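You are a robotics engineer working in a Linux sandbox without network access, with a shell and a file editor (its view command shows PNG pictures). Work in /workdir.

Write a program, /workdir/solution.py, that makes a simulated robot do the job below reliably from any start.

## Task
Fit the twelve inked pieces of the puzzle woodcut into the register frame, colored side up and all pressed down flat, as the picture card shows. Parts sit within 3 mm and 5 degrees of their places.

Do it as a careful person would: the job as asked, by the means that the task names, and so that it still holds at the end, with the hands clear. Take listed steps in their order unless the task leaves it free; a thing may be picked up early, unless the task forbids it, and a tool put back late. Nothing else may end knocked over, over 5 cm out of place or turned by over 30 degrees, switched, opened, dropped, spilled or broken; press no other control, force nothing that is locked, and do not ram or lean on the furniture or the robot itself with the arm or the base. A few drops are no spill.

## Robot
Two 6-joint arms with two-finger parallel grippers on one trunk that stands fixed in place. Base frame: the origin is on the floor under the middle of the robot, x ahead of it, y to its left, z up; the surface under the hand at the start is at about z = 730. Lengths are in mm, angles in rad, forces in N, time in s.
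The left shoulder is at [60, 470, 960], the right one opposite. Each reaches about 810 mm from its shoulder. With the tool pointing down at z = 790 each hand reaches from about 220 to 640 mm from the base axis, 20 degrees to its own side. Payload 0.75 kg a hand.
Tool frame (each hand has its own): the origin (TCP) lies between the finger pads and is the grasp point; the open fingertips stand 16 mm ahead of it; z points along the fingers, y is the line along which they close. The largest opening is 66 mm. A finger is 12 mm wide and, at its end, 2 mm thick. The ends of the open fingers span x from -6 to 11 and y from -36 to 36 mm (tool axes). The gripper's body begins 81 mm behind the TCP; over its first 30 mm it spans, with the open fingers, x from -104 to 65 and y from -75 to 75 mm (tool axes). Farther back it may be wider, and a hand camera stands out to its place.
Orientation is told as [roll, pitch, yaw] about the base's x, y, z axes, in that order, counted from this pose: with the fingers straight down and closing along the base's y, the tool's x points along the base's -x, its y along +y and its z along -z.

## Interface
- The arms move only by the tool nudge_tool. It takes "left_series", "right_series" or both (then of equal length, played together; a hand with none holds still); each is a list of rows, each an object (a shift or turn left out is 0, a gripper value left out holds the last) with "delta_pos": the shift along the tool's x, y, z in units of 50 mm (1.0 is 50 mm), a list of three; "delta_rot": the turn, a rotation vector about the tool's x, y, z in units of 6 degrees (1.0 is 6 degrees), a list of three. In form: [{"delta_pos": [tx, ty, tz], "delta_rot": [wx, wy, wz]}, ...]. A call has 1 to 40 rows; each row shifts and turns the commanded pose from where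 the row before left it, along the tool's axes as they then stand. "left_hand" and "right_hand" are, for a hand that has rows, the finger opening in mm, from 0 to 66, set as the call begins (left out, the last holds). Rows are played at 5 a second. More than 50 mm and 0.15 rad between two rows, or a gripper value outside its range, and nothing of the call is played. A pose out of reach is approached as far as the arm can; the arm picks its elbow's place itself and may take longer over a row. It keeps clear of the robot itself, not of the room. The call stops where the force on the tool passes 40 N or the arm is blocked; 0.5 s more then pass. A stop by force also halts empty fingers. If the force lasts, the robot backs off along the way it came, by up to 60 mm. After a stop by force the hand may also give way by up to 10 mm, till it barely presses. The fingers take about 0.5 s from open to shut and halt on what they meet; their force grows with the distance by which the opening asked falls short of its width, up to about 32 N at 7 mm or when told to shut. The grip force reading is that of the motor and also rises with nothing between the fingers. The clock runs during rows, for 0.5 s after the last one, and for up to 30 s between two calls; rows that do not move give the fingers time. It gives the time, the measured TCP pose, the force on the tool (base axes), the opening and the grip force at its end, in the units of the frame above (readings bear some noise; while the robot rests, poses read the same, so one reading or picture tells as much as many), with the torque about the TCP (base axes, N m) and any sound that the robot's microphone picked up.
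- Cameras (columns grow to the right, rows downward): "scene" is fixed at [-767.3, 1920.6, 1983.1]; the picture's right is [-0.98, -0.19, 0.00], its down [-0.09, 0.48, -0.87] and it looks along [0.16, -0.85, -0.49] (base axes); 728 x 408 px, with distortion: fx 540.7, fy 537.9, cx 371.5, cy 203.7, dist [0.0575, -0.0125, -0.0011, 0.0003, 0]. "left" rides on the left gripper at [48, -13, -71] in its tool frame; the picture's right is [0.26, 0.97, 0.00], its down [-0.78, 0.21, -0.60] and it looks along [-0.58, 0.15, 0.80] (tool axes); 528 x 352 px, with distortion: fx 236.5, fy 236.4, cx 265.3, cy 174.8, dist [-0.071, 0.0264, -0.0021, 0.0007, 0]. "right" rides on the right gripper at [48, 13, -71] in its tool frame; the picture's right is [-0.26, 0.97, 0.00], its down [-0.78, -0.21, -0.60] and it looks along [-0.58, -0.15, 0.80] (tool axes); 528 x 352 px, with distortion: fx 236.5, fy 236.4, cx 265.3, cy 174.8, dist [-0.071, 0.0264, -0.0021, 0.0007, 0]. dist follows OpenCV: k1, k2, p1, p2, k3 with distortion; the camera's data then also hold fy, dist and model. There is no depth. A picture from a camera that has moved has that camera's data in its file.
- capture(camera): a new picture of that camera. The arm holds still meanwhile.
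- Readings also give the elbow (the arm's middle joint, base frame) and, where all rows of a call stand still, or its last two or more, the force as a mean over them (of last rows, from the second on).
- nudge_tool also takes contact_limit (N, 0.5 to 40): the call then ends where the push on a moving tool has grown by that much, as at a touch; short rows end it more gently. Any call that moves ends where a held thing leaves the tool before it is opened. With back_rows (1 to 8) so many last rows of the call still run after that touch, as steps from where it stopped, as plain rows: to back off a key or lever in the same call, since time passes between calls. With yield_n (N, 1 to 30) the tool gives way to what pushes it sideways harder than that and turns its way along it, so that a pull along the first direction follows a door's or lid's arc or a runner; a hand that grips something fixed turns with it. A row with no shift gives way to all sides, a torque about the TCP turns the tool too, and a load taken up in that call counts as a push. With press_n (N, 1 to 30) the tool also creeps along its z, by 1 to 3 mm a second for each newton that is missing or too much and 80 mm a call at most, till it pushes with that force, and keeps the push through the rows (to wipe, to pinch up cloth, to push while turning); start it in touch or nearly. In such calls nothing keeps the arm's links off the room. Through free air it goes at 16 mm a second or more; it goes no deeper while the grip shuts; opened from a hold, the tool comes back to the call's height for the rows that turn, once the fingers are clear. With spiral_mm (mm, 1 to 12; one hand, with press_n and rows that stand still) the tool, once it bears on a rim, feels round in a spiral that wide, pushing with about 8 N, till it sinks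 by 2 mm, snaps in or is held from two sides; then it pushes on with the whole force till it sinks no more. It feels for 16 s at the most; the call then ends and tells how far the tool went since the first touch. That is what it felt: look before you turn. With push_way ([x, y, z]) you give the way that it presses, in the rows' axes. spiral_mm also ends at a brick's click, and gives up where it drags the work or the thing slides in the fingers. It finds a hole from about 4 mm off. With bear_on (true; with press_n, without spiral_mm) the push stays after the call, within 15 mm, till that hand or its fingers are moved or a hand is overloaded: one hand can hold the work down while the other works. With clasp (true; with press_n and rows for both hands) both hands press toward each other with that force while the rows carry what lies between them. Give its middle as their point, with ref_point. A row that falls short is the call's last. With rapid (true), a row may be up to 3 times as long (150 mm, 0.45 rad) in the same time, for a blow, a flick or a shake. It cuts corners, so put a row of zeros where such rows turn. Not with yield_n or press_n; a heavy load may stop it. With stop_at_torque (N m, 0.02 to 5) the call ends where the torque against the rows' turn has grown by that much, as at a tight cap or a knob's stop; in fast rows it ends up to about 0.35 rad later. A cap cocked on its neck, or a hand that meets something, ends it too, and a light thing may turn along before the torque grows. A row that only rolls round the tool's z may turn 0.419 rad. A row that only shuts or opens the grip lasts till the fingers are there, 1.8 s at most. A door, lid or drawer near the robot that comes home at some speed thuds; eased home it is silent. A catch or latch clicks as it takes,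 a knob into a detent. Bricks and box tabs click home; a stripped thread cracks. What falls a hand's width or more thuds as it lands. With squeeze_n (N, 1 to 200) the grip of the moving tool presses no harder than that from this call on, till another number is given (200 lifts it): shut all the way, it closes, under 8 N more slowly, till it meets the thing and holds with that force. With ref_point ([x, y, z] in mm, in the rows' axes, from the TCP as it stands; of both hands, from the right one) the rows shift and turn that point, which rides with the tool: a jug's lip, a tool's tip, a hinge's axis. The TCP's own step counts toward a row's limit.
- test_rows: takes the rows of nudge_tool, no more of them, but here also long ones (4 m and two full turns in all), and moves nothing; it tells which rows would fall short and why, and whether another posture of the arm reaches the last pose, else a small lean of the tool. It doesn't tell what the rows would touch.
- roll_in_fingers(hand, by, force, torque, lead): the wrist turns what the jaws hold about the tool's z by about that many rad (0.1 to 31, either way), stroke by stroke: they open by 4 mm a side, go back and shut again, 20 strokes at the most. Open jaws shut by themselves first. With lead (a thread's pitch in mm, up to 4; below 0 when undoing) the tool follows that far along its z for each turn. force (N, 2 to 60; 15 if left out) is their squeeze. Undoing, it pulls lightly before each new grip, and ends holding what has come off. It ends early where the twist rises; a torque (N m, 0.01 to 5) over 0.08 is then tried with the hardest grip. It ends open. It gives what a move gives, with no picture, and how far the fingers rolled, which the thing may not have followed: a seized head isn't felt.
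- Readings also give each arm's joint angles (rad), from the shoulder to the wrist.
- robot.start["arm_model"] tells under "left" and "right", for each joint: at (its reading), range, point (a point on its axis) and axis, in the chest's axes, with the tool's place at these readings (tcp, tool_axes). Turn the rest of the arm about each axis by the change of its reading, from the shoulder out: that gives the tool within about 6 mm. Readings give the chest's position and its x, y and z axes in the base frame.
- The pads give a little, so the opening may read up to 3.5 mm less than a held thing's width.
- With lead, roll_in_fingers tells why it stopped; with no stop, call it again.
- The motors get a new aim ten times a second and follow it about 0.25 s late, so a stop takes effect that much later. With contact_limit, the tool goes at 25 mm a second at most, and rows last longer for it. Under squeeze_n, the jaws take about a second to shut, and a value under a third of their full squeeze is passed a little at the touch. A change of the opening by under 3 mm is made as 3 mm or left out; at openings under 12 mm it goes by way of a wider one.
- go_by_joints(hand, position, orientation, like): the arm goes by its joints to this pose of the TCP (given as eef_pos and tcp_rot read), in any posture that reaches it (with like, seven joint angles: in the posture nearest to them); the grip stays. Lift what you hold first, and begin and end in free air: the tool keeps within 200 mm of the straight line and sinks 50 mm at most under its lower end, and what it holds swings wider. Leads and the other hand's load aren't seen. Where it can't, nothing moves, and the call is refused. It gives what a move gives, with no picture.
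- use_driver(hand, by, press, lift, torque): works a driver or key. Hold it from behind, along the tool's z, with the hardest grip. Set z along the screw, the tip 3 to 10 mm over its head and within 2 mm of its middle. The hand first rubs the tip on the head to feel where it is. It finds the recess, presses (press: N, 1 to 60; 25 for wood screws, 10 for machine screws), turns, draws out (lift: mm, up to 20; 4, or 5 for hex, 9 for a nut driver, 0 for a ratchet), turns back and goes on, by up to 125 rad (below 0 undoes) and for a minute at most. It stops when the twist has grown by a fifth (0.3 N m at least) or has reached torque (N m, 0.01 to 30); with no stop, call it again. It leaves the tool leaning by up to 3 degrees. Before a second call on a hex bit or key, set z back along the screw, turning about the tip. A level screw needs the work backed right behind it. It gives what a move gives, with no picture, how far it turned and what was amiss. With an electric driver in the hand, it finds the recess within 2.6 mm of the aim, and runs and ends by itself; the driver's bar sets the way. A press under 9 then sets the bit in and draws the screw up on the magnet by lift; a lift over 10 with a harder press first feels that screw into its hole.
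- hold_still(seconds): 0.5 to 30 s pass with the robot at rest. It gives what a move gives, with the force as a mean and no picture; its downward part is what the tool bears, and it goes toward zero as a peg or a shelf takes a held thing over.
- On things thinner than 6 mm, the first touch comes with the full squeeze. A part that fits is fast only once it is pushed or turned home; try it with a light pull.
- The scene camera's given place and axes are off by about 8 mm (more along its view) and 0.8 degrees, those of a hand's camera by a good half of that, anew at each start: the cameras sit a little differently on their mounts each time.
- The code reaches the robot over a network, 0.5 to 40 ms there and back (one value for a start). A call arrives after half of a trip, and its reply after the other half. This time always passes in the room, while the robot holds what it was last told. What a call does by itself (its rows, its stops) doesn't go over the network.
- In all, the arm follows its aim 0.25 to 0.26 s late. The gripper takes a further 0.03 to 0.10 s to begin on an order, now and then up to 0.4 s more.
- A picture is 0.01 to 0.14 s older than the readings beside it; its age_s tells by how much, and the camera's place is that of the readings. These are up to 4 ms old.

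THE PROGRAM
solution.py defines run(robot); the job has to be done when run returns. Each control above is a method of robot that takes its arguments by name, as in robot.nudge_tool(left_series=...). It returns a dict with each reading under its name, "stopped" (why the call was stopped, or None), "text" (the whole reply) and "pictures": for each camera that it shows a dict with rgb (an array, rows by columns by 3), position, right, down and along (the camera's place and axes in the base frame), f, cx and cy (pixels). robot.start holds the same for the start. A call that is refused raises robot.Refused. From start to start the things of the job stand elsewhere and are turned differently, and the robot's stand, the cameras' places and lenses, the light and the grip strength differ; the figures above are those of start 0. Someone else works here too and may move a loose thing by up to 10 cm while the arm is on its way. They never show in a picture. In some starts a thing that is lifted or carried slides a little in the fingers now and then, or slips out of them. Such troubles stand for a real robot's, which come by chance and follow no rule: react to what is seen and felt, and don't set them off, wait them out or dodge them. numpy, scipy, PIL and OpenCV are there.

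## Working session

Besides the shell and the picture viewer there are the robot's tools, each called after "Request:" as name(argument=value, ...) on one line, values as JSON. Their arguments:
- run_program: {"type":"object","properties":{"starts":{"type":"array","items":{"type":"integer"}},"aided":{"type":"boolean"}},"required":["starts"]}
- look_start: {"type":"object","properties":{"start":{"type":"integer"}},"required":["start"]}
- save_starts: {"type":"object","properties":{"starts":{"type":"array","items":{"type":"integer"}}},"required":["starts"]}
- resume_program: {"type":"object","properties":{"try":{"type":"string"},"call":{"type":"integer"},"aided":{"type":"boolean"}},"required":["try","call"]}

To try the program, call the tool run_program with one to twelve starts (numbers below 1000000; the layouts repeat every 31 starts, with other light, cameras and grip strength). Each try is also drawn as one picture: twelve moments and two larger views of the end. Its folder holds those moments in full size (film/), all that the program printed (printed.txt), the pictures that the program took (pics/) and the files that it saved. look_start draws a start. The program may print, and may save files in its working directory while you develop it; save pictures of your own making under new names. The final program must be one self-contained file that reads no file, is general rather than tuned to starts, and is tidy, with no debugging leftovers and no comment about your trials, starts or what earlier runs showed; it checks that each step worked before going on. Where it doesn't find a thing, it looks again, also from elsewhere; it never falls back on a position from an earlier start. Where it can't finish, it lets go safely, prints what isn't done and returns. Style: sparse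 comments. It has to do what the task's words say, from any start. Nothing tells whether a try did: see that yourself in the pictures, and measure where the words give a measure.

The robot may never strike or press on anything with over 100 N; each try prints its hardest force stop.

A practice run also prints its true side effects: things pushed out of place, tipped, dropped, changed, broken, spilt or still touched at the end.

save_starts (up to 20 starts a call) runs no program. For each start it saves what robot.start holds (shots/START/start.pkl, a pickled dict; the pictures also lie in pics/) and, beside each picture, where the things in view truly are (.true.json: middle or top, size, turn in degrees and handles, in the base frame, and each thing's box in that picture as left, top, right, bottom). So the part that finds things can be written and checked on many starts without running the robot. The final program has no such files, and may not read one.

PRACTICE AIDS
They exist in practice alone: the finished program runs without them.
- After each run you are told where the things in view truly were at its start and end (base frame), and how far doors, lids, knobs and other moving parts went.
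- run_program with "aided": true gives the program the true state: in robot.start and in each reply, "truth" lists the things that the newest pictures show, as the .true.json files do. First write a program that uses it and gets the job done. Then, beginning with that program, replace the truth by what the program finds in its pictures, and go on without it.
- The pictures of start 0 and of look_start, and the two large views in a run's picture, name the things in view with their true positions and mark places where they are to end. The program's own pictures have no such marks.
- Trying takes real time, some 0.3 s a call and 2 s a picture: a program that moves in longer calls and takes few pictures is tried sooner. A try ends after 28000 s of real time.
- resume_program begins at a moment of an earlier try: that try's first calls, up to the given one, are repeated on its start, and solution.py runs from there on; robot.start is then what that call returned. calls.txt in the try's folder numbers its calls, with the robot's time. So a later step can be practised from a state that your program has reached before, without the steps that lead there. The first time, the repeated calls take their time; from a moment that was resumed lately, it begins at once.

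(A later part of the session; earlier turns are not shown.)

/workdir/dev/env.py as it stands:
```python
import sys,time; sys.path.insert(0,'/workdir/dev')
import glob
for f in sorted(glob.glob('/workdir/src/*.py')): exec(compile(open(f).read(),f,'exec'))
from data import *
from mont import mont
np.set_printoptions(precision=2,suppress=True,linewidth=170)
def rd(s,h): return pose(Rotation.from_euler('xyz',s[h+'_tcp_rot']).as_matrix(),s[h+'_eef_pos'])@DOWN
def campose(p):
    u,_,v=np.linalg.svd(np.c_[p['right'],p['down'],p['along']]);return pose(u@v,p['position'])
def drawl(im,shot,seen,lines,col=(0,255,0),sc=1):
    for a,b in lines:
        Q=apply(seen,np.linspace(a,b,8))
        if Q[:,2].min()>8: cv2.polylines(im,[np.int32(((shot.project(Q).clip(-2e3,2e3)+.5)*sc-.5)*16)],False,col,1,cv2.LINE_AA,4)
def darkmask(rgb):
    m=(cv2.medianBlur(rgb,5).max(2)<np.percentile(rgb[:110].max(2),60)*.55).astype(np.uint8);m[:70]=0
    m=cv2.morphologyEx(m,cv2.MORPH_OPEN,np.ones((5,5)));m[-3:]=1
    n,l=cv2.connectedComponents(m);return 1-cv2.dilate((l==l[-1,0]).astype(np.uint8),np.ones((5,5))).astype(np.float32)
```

```bash
cd /workdir; cat src/d_eyes.py src/e_plan.py
```

```text
# ---------------------------------------------------------------- reading pictures

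ALL_YAWS = np.arange(-180, 180, 9) * DEG
LEVEL = spread(15, 0.05, 0.03, 15)
# Share of an outline that is plain ink: carved lines and weak contrast break it.
PLAIN = {'grey': 0.84, 'blue': 0.85, 'red': 0.85, 'green': 0.92, 'teal': 0.95, 'brown': 0.95}
DISTINCT = ('frame', 'black', 'orange', 'pink', 'purple', 'yellow', 'green', 'brown')

# The card's face in its own axes (x right, y up the slope), and the scale and middle of its drawing.
CARD_SLOPE = turn(0, 60.5 * DEG)
CARD_FACE = rectangle(210, 152) + (0, 152)
CARD_SCALE, CARD_MIDDLE = 1.74, np.array([0, 141])


class Eyes:
    """Keeps the model in step with what the pictures show."""

    def __init__(self):
        self.model = Model()
        self.table = {h: np.zeros((0, 3), np.float32) for h in HANDS}
        self.grey = {}
        self.card = None

    def prepare(self, shot):
        model, hand = self.model, shot.hand
        model.follow(hand, shot.q)
        shot.fingers = finger_mask(shot, model.lens(hand), shot.opening)
        shot.free = beside(shot.fingers)
        if len(self.table[hand]) < 3000:
            self.table[hand] = np.r_[self.table[hand], table_grey(shot, model.camera(hand))]
            self.grey[hand] = np.median(self.table[hand], 0) if len(self.table[hand]) else np.full(3, 175.0)

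    def learn_mount(self, shot):
        """Places the camera on the tool by the outline of the open fingers."""
        model = self.model
        model.follow(shot.hand, shot.q)
        seen, edges = finger_edges(shot, model.lens(shot.hand))
        if edges.support(shot, seen) < 0.55:
            return False
        model.learn(shot, {'tool': edges}, {'tool': seen})
        return True

    def clear_view(self, shot, name):
        """Where nothing that stands higher can hide the body."""
        model, mask = self.model, np.zeros_like(shot.fingers)
        level = model.where(name)[2, 3] if name in model.base else TABLE
        for other in PIECES:
            if other == name or other not in model.base or name in model.holder:
                continue
            if model.holder.get(other, shot.hand) == shot.hand and (
                    name == 'frame' or model.where(other)[2, 3] > level + 1.5 or other in model.holder):
                mask |= piece_mask(shot, model.sight(shot.hand, other)[0], other)
        return shot.free * beside(mask, 1)

    def quality(self, shot, name, fitted, free):
        if fitted is None:
            return 0
        colours, grey = shot.colours(fitted[0], FACE[name], free)[1], self.grey[shot.hand]
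        if len(colours) < 8:
            return 0
        if name in ('grey', 'black'):
            inked = np.ptp(np.median(colours, 0) / grey) < 0.2
        else:
            shadows = (1, 1.4, 2) if np.linalg.norm(fitted[0][:3, 3]) < 1.5 * NEAR else (1,)
            inked = np.any([ink_match(colours * k, grey, name) for k in shadows], 0).mean() > 0.3
        return fitted[1].support(shot, fitted[0]) / PLAIN.get(name, 1) if inked or name in self.model.holder else 0

    def share_in_view(self, shot, name, free):
        seen = self.model.sight(shot.hand, name)[0]
        camera = inverse(seen)[:3, 3]
        if np.linalg.norm(camera) > 480 or camera[2] - THICK < 0.3 * np.linalg.norm(camera):
            return 0
        points = np.concatenate([np.linspace(a, b, int(np.linalg.norm(b - a) / 4) + 1) for a, b in LINES[name]])
        return (shot.sample(free, shot.project(apply(seen, points))) > 0.99).mean()

    def search(self, shot, name, centre, radius, yaws=ALL_YAWS, heights=(TABLE,), least=0.7):
        """Looks for a level body by its colour. Gives (quality, foot height, pose in the camera, edges)."""
        model, hand = self.model, shot.hand
        camera, free = model.camera(hand), self.clear_view(shot, name)
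        signs = evidence(shot, self.grey[hand], name) * free
        if self.card is not None:
            face = apply(inverse(camera) @ self.card @ CARD_SLOPE, lifted(rim(CARD_FACE, 20), 0))
            face = shot.project(face[face[:, 2] > 40])
            if len(face) > 2:
                cv2.fillConvexPoly(signs, cv2.convexHull(np.int32(face)), -1.0)
        best = None
        for z in heights:
            for world in candidates(shot, camera, name, signs, z, np.array(centre), radius, yaws):
                cov = LEVEL + model.doubt(hand, world)
                fitted = fit(shot, name, inverse(camera) @ world, cov, free, reaches=(5, 4, 3, 2))
                quality = self.quality(shot, name, fitted, free)
                if quality > 0.7 and fitted[1].visible >= least * fitted[1].total and (not best or quality > best[0]):
                    best = (quality, z) + fitted
        return best

    def track(self, shot, name, free):
        """Finds a known body near where it is expected. Gives (pose in the camera, edges) or None."""
        model = self.model
        expected, rate = model.sight(shot.hand, name)
        cov = rate @ model.cov @ rate.T
        size = 100 if name == 'frame' else 30
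        doubt = np.sqrt(np.trace(cov[:3, :3]) + size ** 2 * np.trace(cov[3:, 3:]))
        blur = doubt * shot.focal[0] / np.linalg.norm(expected[:3, 3])
        fitted = None
        if blur > 3.5 and name not in model.holder and tilt_of(model.where(name)) < 3 * DEG:
            world = model.where(name)
            yaws = yaw_of(world) + np.arange(-8, 9, 4) * DEG
            found = self.search(shot, name, world[:2, 3], 3 * doubt, yaws, (world[2, 3],), 0.45)
            fitted = found and found[2:]
        if not fitted and (blur < 5 or name != 'frame'):
            reaches = (3, 2, 2) if blur < 2 else (7, 5, 3, 2)
            fitted = fit(shot, name, expected, 2 * cov + spread(0.3, 0.2, 0.1, 0.3), free, reaches=reaches)
        if self.quality(shot, name, fitted, free) < (0.55 if blur < 2 else 0.68):
            return None
        h, g = fitted[1].equations(shot, fitted[0])
        step = twist(inverse(expected) @ fitted[0]) + np.linalg.solve(h + np.diag([1e-3] * 3 + [1] * 3), g)
        surprise = step @ np.linalg.solve(np.eye(6) + h @ (cov + spread(0.15, 0.15, 0.05, 0.1)), h @ step)
        return fitted if surprise < 30 else None

    def refit(self, shot, name, cov):
        """Tries many poses around the expected one, for a piece that has slid or tipped."""
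        model, free = self.model, self.clear_view(shot, name)
        expected, best = model.sight(shot.hand, name)[0], (0.72, None)
        top = shift(z=THICK)
        for step in np.random.default_rng(0).normal(size=(40, 6)) * np.sqrt(np.diag(cov)):
            guess = expected @ top @ motion(step) @ inverse(top)
            fitted = fit(shot, name, guess, cov, free, expected, (9, 6, 4, 3, 2))
            quality = self.quality(shot, name, fitted, free)
            if quality > best[0] and fitted[1].visible > 0.3 * fitted[1].total:
                best = quality, fitted
            if best[0] > 0.92:
                break
        if best[1] is None:
            return False
        model.base[name] = model.base[name] @ motion(model.x[model.slot[name]]) @ inverse(expected) @ best[1][0]
        model.x[model.slot[name]] = 0
        model.loosen(name, cov)
        model.learn(shot, {name: best[1][1]}, {name: best[1][0]})
        shot.seen[name] = best[1]
        return True

    def read(self, shot):
        """Updates the model from a picture. Notes in the shot what was seen and what was missed."""
        model = self.model
        self.prepare(shot)
        shot.seen, shot.missed = {}, {}
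        for name in list(model.base):
            if model.holder.get(name, shot.hand) != shot.hand or self.share_in_view(shot, name, shot.free) < 0.1:
                continue
            free = self.clear_view(shot, name)
            share = self.share_in_view(shot, name, free)
            if share > (0.1 if name == 'frame' else 0.3):
                fitted = self.track(shot, name, free)
                if fitted:
                    shot.seen[name] = fitted
                else:
                    shot.missed[name] = share
        model.learn(shot, {n: f[1] for n, f in shot.seen.items()}, {n: f[0] for n, f in shot.seen.items()})

    def discover(self, shots, name, centre=(470, 60), radius=620, heights=(TABLE,), farthest=520):
        """Searches pictures for a body and takes the pose on which they agree best."""
        model, found = self.model, []
        yaws = (-90 + np.arange(-40, 41, 4)) * DEG if name == 'frame' else ALL_YAWS
        for shot in shots:
            model.follow(shot.hand, shot.q)
            hit = self.search(shot, name, centre, radius, yaws, heights, 0.45 if name == 'frame' else 0.7)
            if hit and np.linalg.norm(hit[2][:3, 3]) < farthest:
                worth = (hit[0] - 0.65) / np.sum(hit[2][:3, 3] ** 2)
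                found.append((worth, model.camera(shot.hand) @ hit[2], shot) + hit[1:])
        if not found:
            return False

        def backing(one):
            return one[0] + sum(o[0] for o in found if np.linalg.norm(o[1][:2, 3] - one[1][:2, 3]) < 20
                                and abs(wrap(yaw_of(o[1]) - yaw_of(one[1]))) < 0.25)

        _, world, shot, z, seen, edges = max(found, key=backing)
        model.follow(shot.hand, shot.q)
        model.put(name, flat(*world[:2, 3], yaw_of(world), z), spread(60, 0.05 if z == TABLE else 0.4, 0.03, 60))
        model.learn(shot, {name: edges}, {name: seen})
        shot.seen[name] = seen, edges
        shot.missed.pop(name, None)
        return True

    def find_card(self, shots):
        """Places the picture card by the colours of its drawing."""
        model, views = self.model, []
        names = ('teal', 'blue', 'yellow', 'green', 'pink', 'purple', 'orange', 'brown')
        for shot in shots:
            model.follow(shot.hand, shot.q)
            views.append((shot, inverse(model.camera(shot.hand)),
                          [evidence(shot, self.grey[shot.hand], n) * shot.free for n in names]))
        spots = []
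        for n in names:
            drawn = (HOME[n] + FACE[n][::len(FACE[n]) // 9, :2]) * CARD_SCALE + CARD_MIDDLE
            spots.append(apply(CARD_SLOPE, lifted(drawn, 0)))
        frame = model.where('frame')
        best = np.r_[frame[:2, 3] + (250, 0), -90 * DEG]
        for spans, steps in (((130, 240, 28), (13, 20, 7)), ((12, 16, 6), (4, 4, 2))):
            ranges = [np.arange(-a, a + 0.1, b) for a, b in zip(spans, steps)]
            trials = best + np.stack(np.meshgrid(*ranges), -1).reshape(-1, 3) * (1, 1, DEG)
            poses = np.array([flat(*t, TABLE) for t in trials])
            score = np.zeros(len(trials))
            for i, points in enumerate(spots):
                world = points @ poses[:, :3, :3].transpose(0, 2, 1) + poses[:, None, :3, 3]
                for shot, back, signs in views:
                    score += np.maximum(shot.sample(signs[i], shot.project(apply(back, world))), -0.2).sum(1)
            best = trials[score.argmax()]
        self.card = flat(*best, TABLE) if score.max() > 25 else None

    def survey(self, shots):
        """Calibrates on the most distinct things, then looks for all that is still unknown."""
        model = self.model
        for shot in shots:
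            self.prepare(shot)
        if self.card is None:
            for shot in shots:
                self.read(shot)
                for name in DISTINCT:
                    if name not in model.base:
                        self.discover([shot], name, farthest=430)
            model.reopen()
        for shot in shots:
            self.read(shot)
        if 'frame' not in model.base:
            self.discover(shots, 'frame')
        if self.card is None and 'frame' in model.base:
            self.find_card(shots)
        for name in PIECES:
            if name in model.base and sum(1 if name in s.seen else -int(s.missed.get(name, 0) > 0.9) for s in shots) < 0:
                model.forget(name)
            if name not in model.base:
                self.discover(shots, name)


# ---------------------------------------------------------------- grasps and room

HOVER = 32.0
LEANS = np.arange(-36, 45, 4) * DEG
BODY = np.array([(-104, 28, -98), (-104, -28, -98), (-104, 28, -150), (-104, -28, -150), (64, 26, -66),
                 (64, -26, -66), (28, 75, -81), (28, -75, -81), (-28, 75, -81), (-28, -75, -81),
                 (28, 60, -45), (28, -60, -45), (-28, 55, -50), (-28, -55, -50),
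                 (35, 35, -200), (35, -35, -200), (-35, 35, -200), (-35, -35, -200)], float)
FINGER_SKIN = np.array([(-1.5, 0, 15.5), (9, 0, 15.5), (-1.5, 2, 15.5), (9, 2, 15.5), (-5, 1, 6), (-4, 6, 6),
                        (11, 6, 6), (-9, 2, -5), (-7, 10, -5), (13, 10, -5)], float)


def finger_points(opening):
    points = FINGER_SKIN + np.multiply.outer(opening, (0, 0.5, 0))[..., None, :]
    return np.concatenate([points, points * (1, -1, 1)], -2)


def placed_points(poses, points):
    return points @ np.swapaxes(poses[..., :3, :3], -1, -2) + poses[..., None, :3, 3]


def pinches(name):
    """Ways to pinch a piece by its sides: (cost, pose of the fingertips' middle, width)."""
    outline = OUTLINE[name]
    points, centre = rim(outline, 0.4), FACE[name].mean(0)[:2]
    sides = np.arctan2(*normals(outline).T[::-1]) - np.pi / 2
    options = []
    for angle in np.unique(np.round(np.r_[sides, np.arange(0, np.pi, 6 * DEG)] % np.pi, 2)):
        x, y = apply(turn(2, -angle), lifted(points - centre, 0))[:, :2].T

        def rate(middle):
            strip = np.abs(x - middle) <= 5
            if not strip.any():
                return np.inf, 0, 0
            cost, touch, flats = 0, [], 0
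            for side in (1, -1):
                xs, ys = x[strip] - middle, side * y[strip]
                top = xs[ys > ys.max() - 0.15]
                outer = ys[np.abs(xs - xs[ys.argmax()]) > 2.5]
                slope = np.arctan((ys.max() - outer.max()) / 2.5) if len(outer) else 1.0
                if np.ptp(top) >= 5:
                    flats += 1
                elif np.abs(top).max() < 4.2:
                    cost += 0.7 + (slope / (35 * DEG)) ** 2
                else:
                    cost += 0.3 + (slope / (11 * DEG)) ** 2
                touch.append((top.min(), top.max()))
            apart = max(0, touch[0][0] - touch[1][1], touch[1][0] - touch[0][1])
            width = np.ptp(y[strip])
            cost += (apart / max(width, 1) / 0.25) ** 2 + (flats == 0)
            return cost, (y[strip].max() + y[strip].min()) / 2, width

        middles = np.arange(-30, 31, 1.5)
        rated = np.array([rate(m) for m in middles])
        for i in range(1, len(middles) - 1):
            cost = rated[i - 1:i + 2, 0].max() + (middles[i] / 14) ** 2
            if cost < 8 and 14 < rated[i, 2] and rated[i - 1:i + 2, 2].max() < 56:
                options.append((cost + max(0, rated[i, 2] - 50) / 10, angle, middles[i], rated[i, 1], rated[i, 2]))
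    kept = []
    for o in sorted(options):
        if all(abs(wrap(2 * (o[1] - k[1]))) > 16 * DEG or abs(o[2] - k[2]) > 7 for k in kept):
            kept.append(o)
    return [(cost, flat(*centre, angle) @ shift(middle, y, THICK), width) for cost, angle, middle, y, width in kept]


class Grasps:
    """All grasps of a piece: tool poses in its axes. The tool leans only about the line of closing."""

    def __init__(self, name):
        rows = []
        for cost, middle, width in pinches(name):
            for flip in (0, np.pi):
                for lean in LEANS:
                    depth = 6.5 - 2.5 * abs(np.sin(lean))
                    tool = middle @ shift(z=-depth) @ turn(2, flip) @ turn(1, -lean) @ DOWN @ shift(*-TIP)
                    # A positive lean lowers the camera and flattens its view.
                    awkward = (lean / (20 * DEG)) ** 2 if lean > 0 else (lean / (36 * DEG)) ** 2
                    rows.append((cost + awkward, tool, width))
        self.cost, self.tool, self.width = map(np.array, zip(*rows))
        self.opening = np.minimum(self.width + 14, 66)


def strain(q):
    """How uneasy postures are: 0 at ease, infinite out of range."""
    q = np.nan_to_num(q, nan=9.0)
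    room = np.minimum(q - LOWEST, HIGHEST - q)
    cost = (np.maximum(0, 0.95 - q[..., 2]) / 0.25) ** 2 + (np.maximum(0, 0.15 - room[..., 1]) / 0.09) ** 2
    cost += (np.maximum(0, 0.3 - room[..., 5]) / 0.15) ** 2 + (np.maximum(0, 0.6 - q[..., 4]) / 0.25) ** 2
    fine = (room.min(-1) > 0.02) & (room[..., 5] > 0.1) & (q[..., 2] > 0.48) & (q[..., 4] > 0.25)
    return np.where(fine & (np.abs(q[..., 3]) < 1.6), cost, np.inf)


class Room:
    """Heights of what stands on the table, and the card."""

    CORNER, CELL = np.array([100, -700]), 1.0

    def __init__(self, eyes, without=None, margin=2):
        model, self.card = eyes.model, eyes.card
        self.heights = np.full((1500, 850), TABLE, np.float32)
        frame = model.where('frame')
        if self.card is None:
            self.card = frame @ shift(y=160)
        self._raise(frame, OUTER, TABLE + RAIL)
        self._raise(frame, INNER, TABLE + FLOOR)
        others = [n for n in PIECES if n in model.base and n != without and n not in model.holder]
        for top, n in sorted((apply(model.where(n), LINES[n][:, 0])[:, 2].max(), n) for n in others):
            self._raise(model.where(n), OUTLINE[n], top)
        self.heights = cv2.dilate(self.heights, cv2.getStructuringElement(cv2.MORPH_ELLIPSE, (2 * margin + 1,) * 2))

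    def _raise(self, where, outline, height):
        corners = (apply(where, lifted(outline, THICK / 2))[:, :2] - self.CORNER) / self.CELL
        cv2.fillPoly(self.heights, [np.int32(corners * 16)], float(height), shift=4)

    def above(self, points):
        cell = np.round((points[..., :2] - self.CORNER) / self.CELL).astype(int)
        rows, columns = self.heights.shape
        return points[..., 2] - self.heights[cell[..., 1].clip(0, rows - 1), cell[..., 0].clip(0, columns - 1)]

    def before_card(self, points):
        p = apply(inverse(self.card @ CARD_SLOPE), points)
        return np.maximum(np.maximum(p[..., 2], np.abs(p[..., 0]) - 220), p[..., 1] - 315)

    def hand_cost(self, tools, opening):
        """Cost of how near the hand's body comes to the card and the table."""
        body = placed_points(tools, BODY)
        gap = np.minimum(self.before_card(body).min(-1), body[..., 2].min(-1) - TABLE - 22)
        gap = np.minimum(gap, self.before_card(placed_points(tools, finger_points(opening))).min(-1) + 6)
        return np.where(gap > 10, (np.maximum(0, 25 - gap) / 12) ** 2, np.inf)

    def finger_cost(self, tools, width, opening):
        gap = np.minimum(*[self.above(placed_points(tools, finger_points(w))).min(-1) for w in (width, opening)])
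        return np.where(gap > 0.5, 0.0, np.inf)


def reach_cost(model, room, hand, tools, opening):
    low, high = (strain(model.joints_for(hand, shift(z=z) @ tools)) for z in (-2, HOVER + 12))
    return np.maximum(low, high) + room.hand_cost(tools, opening)
```

```bash
cd /workdir; cat src/f_arm.py src/g_job.py; cat dev/build.sh dev/hook.py dev/show.py
```

```text
# ---------------------------------------------------------------- moving

class Trouble(Exception):
    """A step did not work out."""


FRICTION = np.array([2.2, 14, 6.5, 2.6, 3.5, 3.0]) / 1000
SCATTER = np.array([0.8, 1.8, 2.5, 2.5, 3.0, 2.5]) / 1000
SLIGHT = 2e-4
FOLD = np.array([0, -0.55, 1, 0, -0.3, 0])
STILL = {'delta_pos': [0, 0, 0]}


def sag(hand, q):
    tool, screws = forward(hand, q, True)
    rise = (screws[:3].T + np.cross(screws[3:].T, apply(tool, np.array([0, 0, -110]))))[:, 2] / 1000
    elbow = 0.06 * np.cos(q[1]) + 0.3 * np.sin(q[1])
    return (np.array([0, 4 + 24.6 * elbow, 2, 0, 0, 0]) - np.array([0, 17, 24, 60, 46, 0]) * rise) / 1000


class Arm:
    """Drives one arm, leading each joint by its sag and friction, which it learns as it goes."""

    def __init__(self, robot, hand, model):
        self.robot, self.hand, self.model = robot, hand, model
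        self.lead = np.c_[np.zeros(6), FRICTION]
        self.doubt = np.array([np.diag([2e-3, 0.15 * f + 5e-4]) ** 2 for f in FRICTION])
        self.note(robot.start)
        self.aim, self.opening, self.way = self.read, 66.0, np.zeros(6)
        picture = robot.start['pictures'][hand]
        u, _, v = np.linalg.svd(np.c_[picture['right'], picture['down'], picture['along']])
        model.mount[hand] = inverse(self.read) @ pose(u @ v, picture['position'])

    def note(self, reply):
        rotation = Rotation.from_euler('xyz', reply[self.hand + '_tcp_rot']).as_matrix()
        self.read = pose(rotation, reply[self.hand + '_eef_pos']) @ DOWN
        self.width = reply[self.hand + '_grip_width']
        self.q = backward(self.hand, self.read)
        self.model.follow(self.hand, self.q)

    def tool(self):
        return self.model.tool(self.hand)

    def joints(self, tool):
        q = self.model.joints_for(self.hand, tool)
        if not np.all((q > LOWEST) & (q < HIGHEST)):
            raise Trouble('out of reach')
        return q

    def shoot(self):
        shot = Shot(self.robot.capture(camera=self.hand)['pictures'][self.hand], self.hand, self.width)
        shot.q = self.q
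        return shot

    def reset(self, q):
        """Goes to a posture by joints, which also makes the commanded pose known."""
        aim = forward(self.hand, q - sag(self.hand, q))
        angles = Rotation.from_matrix((aim @ DOWN)[:3, :3]).as_euler('xyz')
        self.note(self.robot.go_by_joints(hand=self.hand, position=aim[:3, 3].tolist(), orientation=angles.tolist(),
                                          like=np.insert(q, 2, 0).tolist()))
        self.aim = aim

    def send(self, rows):
        for i in range(0, len(rows), 40):
            reply = self.robot.nudge_tool(**{self.hand + '_series': rows[i:i + 40], self.hand + '_hand': self.opening})
            self.note(reply)
            if reply['stopped']:
                self.aim = None
                raise Trouble(reply['stopped'])

    def grip(self, opening):
        self.opening = float(opening)
        self.send([STILL] * 3)

    def rows_to(self, aim):
        """Rows are given in steps of 0.1 mm and 0.01 degrees, as the robot takes them."""
        step, rows = twist(inverse(self.aim) @ aim), []
        for left in range(int(max(np.linalg.norm(step[:3]) / 45, np.linalg.norm(step[3:]) / 0.14)) + 1, 0, -1):
            step = twist(inverse(self.aim) @ aim) / left
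            move, angles = step[:3].round(1), (step[3:] / DEG).round(2)
            self.aim = self.aim @ motion(np.r_[move, angles * DEG])
            rows.append({'delta_pos': (move / 50).tolist(), 'delta_rot': (angles / 6).tolist()})
        return rows

    def play(self, path, free=True):
        """Follows a path of postures. Only moves in free air teach it anything."""
        start, last, way, rows = self.q, self.q, np.zeros(6), []
        offset, friction = self.lead.T
        held = backward(self.hand, self.aim) + sag(self.hand, start) + offset - start
        idle = np.clip(np.nan_to_num(held), -friction - SCATTER, friction + SCATTER)
        for q in path:
            moves = np.abs(q - last) > SLIGHT
            way = np.where(moves, np.sign(q - last), way)
            stops = [] if rows else [(last, 0.8)]
            last = np.where(moves, q, last)
            for posture, share in stops + [(last, 1)]:
                command = posture - sag(self.hand, posture) - offset + np.where(way, share * way * friction, idle)
                rows += self.rows_to(forward(self.hand, np.clip(command, LOWEST + 0.003, HIGHEST - 0.003)))
        self.send(rows + [STILL])
        self.way = np.where(way, way, self.way)
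        if free:
            self.learn(self.q - last, way * (np.abs(last - start) > 2 * SCATTER), np.abs(last - start).max())

    def learn(self, error, way, moved):
        for j in range(6):
            self.doubt[j, 0, 0] += 3e-4 ** 2 + 1.5e-3 ** 2 * min(moved, 1)
            if way[j]:
                rate, noise = np.array([1, -way[j]]), SCATTER[j] * (1 + min(moved / 0.2, 1))
                gain = self.doubt[j] @ rate / (rate @ self.doubt[j] @ rate + noise ** 2)
                self.lead[j] += gain * np.clip(error[j], -4 * noise, 4 * noise)
                self.doubt[j] -= np.outer(gain, rate @ self.doubt[j])

    def creep(self, tool, free=True, z_weight=0.4, pace=4.0):
        """A short, exact move. Joints whose scatter would cost more than they mend are left alone."""
        here = self.tool()
        point = apply(here, TIP)
        screws = forward(self.hand, self.q, True)[1]
        weights = np.array([1, 1, z_weight, 35, 35, 40])
        rates = adjoint(shift(*-point)) @ screws * weights[:, None]
        wanted = np.r_[apply(tool, TIP) - point, twist(tool @ inverse(here))[3:]] * weights
        best = (np.inf, None)
        for subset in range(64):
            used = subset >> np.arange(6) & 1
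            step = np.linalg.lstsq(rates * used, wanted, rcond=1e-6)[0] * used
            scatter = used * (SCATTER * (1 + (np.abs(step) < 2 * SCATTER)) + 0.1 * FRICTION * (step * self.way <= 0))
            cost = np.square(rates @ step - wanted).sum() + 0.5 * np.square(rates * scatter).sum()
            best = min(best, (cost, step), key=lambda option: option[0])
        if np.abs(best[1]).max() > SLIGHT:
            count = 1 + int(np.linalg.norm(apply(tool, TIP) - point) / pace)
            self.play(np.linspace(self.q, self.q + best[1], count + 1)[1:], free)

    def slide(self, tool, free=True, step=12.0):
        """Moves in a straight line."""
        here = self.tool()
        way = twist(inverse(here) @ tool)
        count = int(max(np.linalg.norm(way[:3]) / step, np.linalg.norm(way[3:]) / 0.1)) + 2
        shares = np.sin(np.arange(1, count + 1) / count * np.pi / 2)
        self.play([self.joints(here @ motion(s * way)) for s in shares], free)

    def rise(self, by):
        self.slide(self.raised(by))

    def raised(self, by):
        """The tool's pose so much higher, drawn toward the shoulder if it has to be."""
        here = self.tool()
        back = (SHOULDER[self.hand] - here[:3, 3]) * (1, 1, 0)
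        for share in (0, 0.01, 0.02, 0.04):
            tool = shift(*(share * back)) @ shift(z=by) @ here
            if np.isfinite(self.model.joints_for(self.hand, tool)).all():
                break
        return tool

    def error(self, tool):
        """Offset (mm, base axes) of the fingertips from where that pose has them, and the angle."""
        here = self.tool()
        return apply(here, TIP) - apply(tool, TIP), np.linalg.norm(twist(inverse(tool) @ here)[3:])

    def settle(self, tool, within, height=1.0):
        for _ in range(5):
            offset, angle = self.error(tool)
            if np.linalg.norm(offset[:2]) < within and abs(offset[2]) < height and angle < 0.8 * DEG:
                return
            self.creep(tool, z_weight=0.1 if abs(offset[2]) < height else 0.6)

    def travel(self, tool, room, points, height):
        """Goes to a pose by joints, with these points of the tool that high over the table and clear of the card."""
        hand, model = self.hand, self.model

        def lowest(m):
            return apply(m, points)[:, 2].min() - TABLE

        if lowest(self.tool()) < height - 8:
            self.rise(height - lowest(self.tool()))
        start, goal = self.q, self.joints(tool)
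        first, last = lowest(self.tool()), lowest(tool)
        span = np.linalg.norm(tool[:3, 3] - self.tool()[:3, 3])
        count = int(max(span / 26, np.abs(goal - start).max() / 0.1)) + 3
        for fold in (0, 0.15, 0.3, 0.5, 0.75, 1.0):
            path, gaps = [], []
            for share in (1 - np.cos(np.arange(1, count + 1) / count * np.pi)) / 2:
                bow = np.sin(share * np.pi)
                q = start + share * (goal - start) + fold * bow * FOLD
                level = max(first + share * (last - first), min(first, last) + min(span / 8, 10) * bow)
                for _ in range(4):
                    m = model.tool(hand, q)
                    lack = max(level - lowest(m), (TABLE + 45 - apply(m, BODY)[:, 2].min()) - 30 * (1 - bow))
                    q[1] -= lack / np.linalg.norm((m[:3, 3] - SHOULDER[hand])[:2])
                path.append(q)
                gaps.append(room.before_card(apply(model.tool(hand, q), np.r_[points, BODY])).min())
            if np.all(gaps >= np.minimum(25, np.linspace(gaps[0], gaps[-1], count) - 2)):
                return self.play(path[:-1] + [goal])
        raise Trouble('no way past the card')


# ---------------------------------------------------------------- the job

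ORDER = ['grey', 'blue', 'teal', 'green', 'brown', 'orange', 'yellow', 'purple', 'black', 'white', 'red', 'pink']
CARRY, CRUISE = 40.0, 55.0
FOOT = {n: lifted(OUTLINE[n], 0) for n in PIECES}


def view(hand, x, y, lean):
    rotation = turn(2, -0.26 * SIDE[hand]) @ turn(1, -lean * DEG) @ DOWN
    return shift(x, y, 1040) @ rotation @ shift(-48, 13 * SIDE[hand], 71)


SWEEP = [(270, -14), (300, 2), (340, 16), (390, 28)]
SURVEY = {h: [view(h, x, a, lean) for x, lean in SWEEP] + [view(h, x, b, lean) for x, lean in SWEEP[::-1]]
          for h, a, b in (('left', 170, 430), ('right', -360, -100))}
PARK = {h: shift(300, 430 * SIDE[h], 960) @ DOWN for h in HANDS}


class Job:
    def __init__(self, robot):
        self.robot, self.eyes = robot, Eyes()
        self.model = self.eyes.model
        self.arms = {h: Arm(robot, h, self.model) for h in HANDS}
        self.grasps = {n: Grasps(n) for n in PIECES}
        self.busy = None

    # -- looking

    def look(self, arm):
        shot = arm.shoot()
        self.eyes.read(shot)
        return shot

    def survey(self):
        for hand in ('right', 'left'):
            self.arms[hand].reset(backward(hand, SURVEY[hand][0]))
        shots = []
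        for hand, arm in self.arms.items():
            mounts = 0
            for i, tool in enumerate(SURVEY[hand]):
                goal = backward(hand, tool)
                arm.opening = 0.0 if i else 66.0
                arm.play(np.linspace(arm.q, goal, 3 + int(np.abs(goal - arm.q).max() / 0.1))[1:])
                if i in (0, 7) or (i in (1, 6) and not mounts):
                    if arm.width < 60:
                        arm.grip(66)
                    mounts += self.eyes.learn_mount(arm.shoot())
                if arm.width > 3:
                    arm.grip(0)
                shots.append(arm.shoot())
        self.eyes.survey(shots)
        self.busy = self.arms['right']

    def use(self, hand):
        """The arm to work with; the other one is parked first."""
        arm = self.arms[hand]
        if self.busy not in (None, arm):
            self.go(self.busy, PARK[self.busy.hand])
        self.busy = arm
        return arm

    def go(self, arm, tool):
        room, held = Room(self.eyes), [n for n, h in self.model.holder.items() if h == arm.hand]
        if held:
            arm.travel(tool, room, apply(inverse(arm.tool()) @ self.model.where(held[0]), FOOT[held[0]]), CARRY)
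        else:
            arm.travel(tool, room, finger_points(max(arm.width, arm.opening)), CRUISE)

    # -- planning

    def home(self, name):
        return self.model.where('frame') @ shift(*HOME[name], FLOOR)

    def offset(self, name):
        return inverse(self.home(name)) @ self.model.where(name)

    def inside(self, name):
        if name not in self.model.base or name in self.model.holder:
            return False
        m = self.offset(name)
        return np.hypot(*m[:2, 3]) < 8 and abs(yaw_of(m)) < 12 * DEG and abs(m[2, 3]) < 1.5 and tilt_of(m) < 2 * DEG

    def costs(self, name, room, where, picking):
        grasps = self.grasps[name]
        tools = where @ grasps.tool
        cost = np.array([reach_cost(self.model, room, h, tools, grasps.opening) for h in HANDS])
        return cost + room.finger_cost(tools, grasps.width, grasps.opening) if picking else 1.5 * cost

    def stages(self, name, room):
        """Level poses on free table near the frame."""
        frame = self.model.where('frame')
        spots = grid(np.arange(-170, 131, 20), np.arange(-320, 321, 20)).reshape(-1, 2) + frame[:2, 3]
        free = cv2.distanceTransform(np.uint8(room.heights < TABLE + 1), cv2.DIST_L2, 5)
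        cells = np.int32(spots - room.CORNER)
        gap = np.minimum(free[cells[:, 1], cells[:, 0]], room.before_card(lifted(spots, TABLE)) - 10)
        spots = spots[gap > np.linalg.norm(OUTLINE[name], axis=1).max() + 12]
        return np.array([flat(*s, yaw, TABLE) for s in spots for yaw in np.arange(0, 360, 30) * DEG]).reshape(-1, 4, 4)

    def plan(self, name):
        """Gives (hand, grasp, pose to set the piece down for a new grasp or None), or None if it can't be pinched."""
        grasps, room, where = self.grasps[name], Room(self.eyes, name), self.model.where(name)
        pick, place = self.costs(name, room, where, True), self.costs(name, room, self.home(name), False)
        if not np.isfinite(pick).any():
            return None
        direct = pick + place + grasps.cost
        h, g = np.unravel_index(direct.argmin(), direct.shape)
        best = (direct[h, g], HANDS[h], g, None)
        first, second = 0.5 * (pick + grasps.cost), place + grasps.cost
        if best[0] > second.min() + first.min() + 4:
            stages = self.stages(name, room)

            def leg(cost):
                options = [(h, g) for h in (0, 1) for g in np.argsort(cost[h])[:10]]
                return options, np.array([cost[h, g] + reach_cost(
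                    self.model, room, HANDS[h], stages @ grasps.tool[g], grasps.opening[g]) for h, g in options])

            if len(stages):
                (options, there), (_, on) = leg(first), leg(second)
                detour = sum(np.linalg.norm(stages[:, :2, 3] - m[:2, 3], axis=1) for m in (where, self.home(name)))
                total = there.min(0) + on.min(0) + detour / 500 + 3
                s = total.argmin()
                h, g = options[there[:, s].argmin()]
                best = min(best, (total[s], HANDS[h], g, stages[s]), key=lambda option: option[0])
        return best[1:] if np.isfinite(best[0]) else None

    def entry(self, name):
        """The pose over the piece's place with the most room around it, and that room."""
        cell, half = 0.1, np.abs(OUTLINE[name]).max(0) + 14
        back = inverse(self.home(name))

        def corners(where, outline):
            return [np.int32((apply(back @ where, lifted(outline, 0))[:, :2] + half) / cell * 16)]

        free = np.zeros(np.int32(2 * half[::-1] / cell), np.uint8)
        cv2.fillPoly(free, corners(self.model.where('frame'), INNER), 1, shift=4)
        for other in PIECES:
            if self.inside(other):
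                cv2.fillPoly(free, corners(self.model.where(other), OUTLINE[other]), 0, shift=4)
        gaps = cell * (cv2.distanceTransform(free, cv2.DIST_L2, 5) - cv2.distanceTransform(1 - free, cv2.DIST_L2, 5))
        moves, points = grid(*[np.arange(-6, 6.1, 0.25)] * 2).reshape(-1, 2), lifted(rim(OUTLINE[name], 1.2), 0)
        best = []
        for yaw in np.arange(-4, 4.1, 0.5) * DEG:
            cells = np.int32((apply(turn(2, yaw), points)[:, :2] + moves[:, None] + half) / cell + 0.5)
            gap = gaps[cells[..., 1], cells[..., 0]].min(1)
            score = np.minimum(gap, 3.2) - 0.12 * np.linalg.norm(moves, axis=1) - 0.1 * abs(yaw) / DEG
            best.append((score.max(), gap[score.argmax()], *moves[score.argmax()], yaw))
        _, gap, x, y, yaw = max(best)
        return self.home(name) @ flat(x, y, yaw), gap

    # -- handling

    def tool_for(self, arm, name, where):
        return where @ inverse(self.model.where(name)) @ arm.tool()

    def check_hold(self, arm, name):
        self.model.loosen(name, spread(0.3, 0.3, 0.7, 0.5))
        shot = self.look(arm)
        if name not in shot.seen and not self.eyes.refit(shot, name, spread(3, 2.5, 7, 6)):
            raise Trouble('lost sight of the piece in the hand')

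    def pick(self, arm, name, g):
        model, grasps = self.model, self.grasps[name]
        arm.opening = float(grasps.opening[g])
        self.go(arm, shift(z=HOVER + 12) @ model.where(name) @ grasps.tool[g])
        model.loosen(name, spread(1, 0, 0, 1))
        if name not in self.look(arm).seen:
            raise Trouble('not seen')
        tool = model.where(name) @ grasps.tool[g]
        arm.slide(shift(z=11) @ tool)
        arm.settle(shift(z=11) @ tool, 1.5, 3)
        arm.creep(shift(z=0.4) @ tool)
        arm.settle(tool, 1.0)
        if np.linalg.norm(arm.error(tool)[0]) > 2.5:
            raise Trouble('the fingers did not get down')
        arm.grip(0)
        if not -6 < arm.width - grasps.width[g] < 4:
            raise Trouble('the grip is wrong')
        model.hand_over(name, arm.hand)
        model.loosen(name, spread(1.2, 0.5, 1.5, 3))
        arm.rise(CARRY - (model.where(name)[2, 3] - TABLE))
        self.check_hold(arm, name)

    def release(self, arm, name, z):
        model = self.model
        model.hand_over(name, None)
        where = model.where(name)
        model.base[name] = flat(*where[:2, 3], yaw_of(where), z)
        model.loosen(name, spread(0.8, 0.6, 1, 1.2))
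        arm.grip(min(arm.width + 12, 66))
        arm.rise(HOVER + 6)
        return self.look(arm)

    def set_down(self, arm, name, where):
        self.go(arm, self.tool_for(arm, name, shift(z=CARRY) @ where))
        self.check_hold(arm, name)
        arm.slide(self.tool_for(arm, name, shift(z=6) @ where))
        arm.creep(self.tool_for(arm, name, shift(z=0.5) @ where), False)
        if name in self.release(arm, name, TABLE).seen:
            self.model.rest(name, TABLE)

    def insert(self, arm, name):
        model = self.model
        self.go(arm, self.tool_for(arm, name, shift(z=CARRY - FLOOR) @ self.home(name)))
        self.check_hold(arm, name)
        placed = [n for n in PIECES if self.inside(n)]
        level = THICK if placed else RAIL - FLOOR
        for attempt in range(4):
            arm.slide(self.tool_for(arm, name, shift(z=level + 3.5) @ self.entry(name)[0]))
            self.check_hold(arm, name)
            entry, gap = self.entry(name)
            arm.settle(self.tool_for(arm, name, shift(z=level + 2.5) @ entry), np.clip(gap / 4, 0.35, 0.8), 1.2)
            tool = self.tool_for(arm, name, entry)
            fingers = apply(tool, np.concatenate([finger_points(arm.width + w) for w in (0, 6, 13)]))
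            lowest = max(0.7, 1.3 - Room(self.eyes, margin=4).above(fingers).min())
            for z in sorted({max(level - 4, lowest), lowest}, reverse=True):
                arm.creep(shift(z=z) @ tool, False)
                if arm.error(shift(z=z) @ tool)[0][2] > 2.5:
                    break
            for other in placed:
                model.loosen(other, spread(0.3, 0, 0, 0.3))
            self.check_hold(arm, name)
            if apply(self.offset(name), FOOT[name])[:, 2].max() < max(lowest + 2.5, RAIL - FLOOR - 1):
                break
            arm.rise(7)
        else:
            raise Trouble('it does not go in')
        pack = np.clip((HOME[name] - HOME[ORDER[-1]]) / 12, -1.3, 1.3)
        arm.creep(self.tool_for(arm, name, self.home(name) @ shift(*pack, lowest)), False)
        for other in placed:
            model.loosen(other, spread(0.5, 0, 0, 0.5))
        if name in self.release(arm, name, TABLE + FLOOR).seen and self.inside(name):
            model.rest(name, TABLE + FLOOR)

    def handle(self, name):
        plan = self.plan(name)
        if plan is None:
            raise Trouble('no grasp')
        hand, g, stage = plan
        arm = self.use(hand)
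        self.pick(arm, name, g)
        if stage is None:
            self.insert(arm, name)
        else:
            self.set_down(arm, name, stage)

    def work(self):
        self.survey()
        for name in ORDER:
            for _ in range(3):
                if not self.inside(name):
                    self.handle(name)
        self.go(self.busy, PARK[self.busy.hand])


def run(robot):
    Job(robot).work()
#!/bin/bash
# usage: build.sh [final | extra hook files...]
cd /workdir
if [ "$1" = final ]; then cat src/*.py > solution.py; else cat src/*.py dev/hook.py "$@" > solution.py; fi
python -m py_compile solution.py && wc -l solution.py; rm -rf __pycache__


# ---- development hooks (not in the final file)
import pickle, time, traceback, copy
np.set_printoptions(precision=1, suppress=True, linewidth=170)
LOG = []; TRUTH = {}; DEV = dict(pics=0, calls=0, clock=0)
class Tap:
    def __init__(s, r): s.r = r; s.start = r.start; s.Refused = r.Refused
    def __getattr__(s, k):
        f = getattr(s.r, k)
        def g(**a):
            out = f(**a); DEV['calls'] += 1
            DEV['clock'] = out.get('clock', DEV['clock'])
            DEV['truth'] = {t['name'].split()[0]: t for t in out.get('truth') or []}
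            if k == 'capture': DEV['pic'] = out['pictures'][a['camera']]; DEV['pics'] += 1; TRUTH.update(DEV['truth'])
            else:
                DEV['reply'] = {x: y for x, y in out.items() if x not in ('truth', 'pictures')}
                if out['stopped'] or 'reach' in out['text']: say('!!', out['stopped'], [l for l in out['text'].split('\n') if 'reach' in l])
            return out
        return g
def say(*a):
    with open('notes.txt', 'a') as f: print(f"[{DEV['calls']} p{DEV['pics']} {DEV['clock']:.0f}s]", *a, file=f)
def wrap_method(cls, name, after=None, before=None):
    f = getattr(cls, name)
    def g(self, *a, **k):
        pre = before(self, *a, **k) if before else None
        out = f(self, *a, **k)
        if after: after(self, out, pre, *a, **k)
        return out
    setattr(cls, name, g)
def six(m): return np.r_[m[:3, 3], twist(m)[3:] / DEG]
def _shot(arm, shot, pre):
    p = dict(DEV['pic']); p['rgb'] = cv2.imencode('.png', p['rgb'], [cv2.IMWRITE_PNG_COMPRESSION, 1])[1]
    m = arm.model
    LOG.append(dict(kind='pic', n=DEV['pics'], call=DEV['calls'], h=arm.hand, pic=p, q=arm.q, width=arm.width, truth=DEV['truth'],
                    model=dict(x=m.x.copy(), cov=m.cov.astype(np.float32), q=dict(m.q), base=dict(m.base), holder=dict(m.holder), mount=m.mount),
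                    grey=dict(DEV['job'].eyes.grey), card=DEV['job'].eyes.card))
wrap_method(Arm, 'shoot', _shot)
def _play(arm, out, pre, path, free=True):
    LOG.append(dict(kind='play', call=DEV['calls'], h=arm.hand, start=pre[0], lead=pre[1], path=np.array(path), free=free, aim=arm.aim, q=arm.q, s=DEV['reply']))
wrap_method(Arm, 'play', _play, lambda arm, *a, **k: (arm.q, arm.lead.copy()))
for _k in ('slide', 'creep'): wrap_method(Arm, _k, lambda arm, out, pre, tool, free=True, *a, _k=_k, **k: say('   ', _k, '' if free else 'C', 'by', apply(tool, TIP) - pre, 'err', arm.error(tool)[0], round(arm.error(tool)[1] / DEG, 2), 'F', DEV['reply'][arm.hand + '_ft_force']), lambda arm, *a, **k: apply(arm.tool(), TIP))
wrap_method(Arm, 'travel', lambda arm, out, pre, tool, *a: say('    travel err', arm.error(tool)[0], 'q', arm.q.round(2).tolist()))
wrap_method(Arm, 'grip', lambda arm, out, pre, o: say('    grip', round(o, 1), '->', arm.width, DEV['reply'][arm.hand + '_grip_force']))
def _look(job, shot, pre, arm):
    LOG[-1 if LOG[-1]['kind'] == 'pic' else -2]['after'] = {n: job.model.where(n) for n in job.model.base}
    say('  look', arm.hand, 'seen', ' '.join(shot.seen), '| missed', {n: round(float(v), 2) for n, v in shot.missed.items()})
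wrap_method(Job, 'look', _look)
def tr(n):
    t = DEV['truth'].get(n)
    return '' if not t else f"true {np.array(t['centre'])} yaw {t['yaw']} tilt {t.get('tilt')}"
def _hold(job, out, pre, arm, name, *a):
    m = job.model
    say('  hold', name, 'change', six(inverse(pre) @ m.where(name)), 'off home', six(job.offset(name)), tr(name))
wrap_method(Job, 'check_hold', _hold, lambda job, arm, name, *a: job.model.where(name))
wrap_method(Eyes, 'refit', lambda e, out, pre, shot, name, *a: say('  refit', name, out))
wrap_method(Job, 'entry', lambda job, out, pre, name: say('  entry', six(inverse(job.home(name)) @ out[0]), 'gap', round(float(out[1]), 2)))
def _plan(job, out, pre, name):
    if out is None: return say('PLAN', name, None)
    h, g, st = out[:3]; G = job.grasps[name]
    say('PLAN', name, h, 'g', g, 'cost', G.cost[g].round(1), 'w', G.width[g].round(1), 'lean', round(LEANS[g % len(LEANS)] / DEG), 'at', job.model.where(name)[:3, 3], 'stage', None if st is None else st[:2, 3])
wrap_method(Job, 'plan', _plan)
wrap_method(Job, 'release', lambda job, out, pre, arm, name, *a: say('  released', name, 'off home', six(job.offset(name)) if name in job.model.base else None, tr(name)))
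wrap_method(Job, 'survey', lambda job, *a: say('survey: missing', [n for n in BODIES if n not in job.model.base]))
_init = Job.__init__
def _job_init(self, robot): DEV['job'] = self; _init(self, robot)
Job.__init__ = _job_init
_run = run
def run(robot):
    t0 = time.process_time()
    try:
        _run(Tap(robot))
    except Exception:
        print(traceback.format_exc()[-700:]); say(traceback.format_exc())
    job = DEV['job']
    if 'frame' in job.model.base:
        for n in PIECES:
            if n in job.model.base: say('end', n, six(job.offset(n)))
    print('clock', DEV['clock'], 'calls', DEV['calls'], 'pics', DEV['pics'], 'cpu', round(time.process_time() - t0))
    pickle.dump(LOG, open('log.pkl', 'wb'))
from env import *
import os
def log(run): return pickle.load(open(glob.glob(f'/workdir/runs/{run}*/log.pkl')[0],'rb'))
def revive(e):
    p=dict(e['pic']);p['rgb']=cv2.imdecode(p['rgb'],1);sh=Shot(p,e['h'],e['width']);sh.q=e['q']
    ey=Eyes();m=ey.model
    for k,v in e['model'].items(): setattr(m,k,dict(v) if isinstance(v,dict) else v.astype(float))
    ey.grey=dict(e['grey']);ey.card=e['card'];ey.table={h:np.zeros((3000,3)) for h in HANDS}
    return ey,sh
def draw(e,sc=1,prior=True):
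    ey,sh=revive(e);m=ey.model;im=cv2.resize(np.uint8(sh.rgb),None,fx=sc,fy=sc,interpolation=cv2.INTER_CUBIC)
    if prior and ey.grey:
        for n in m.base: drawl(im,sh,m.sight(sh.hand,n)[0],LINES[n],(255,0,255),sc)
        ey.read(sh)
        for n,f in sh.seen.items(): drawl(im,sh,m.sight(sh.hand,n)[0],LINES[n],(0,255,0),sc)
    return im
if __name__=='__main__':
    P={e['n']:e for e in log(sys.argv[1]) if e['kind']=='pic'};ns=[int(a) for a in sys.argv[2:]];sc=float(os.environ.get('SC',1))
    mont([draw(P[n],sc,not os.environ.get('RAW')) for n in ns],min(len(ns),int(os.environ.get('COLS',3))),labels=ns)
```

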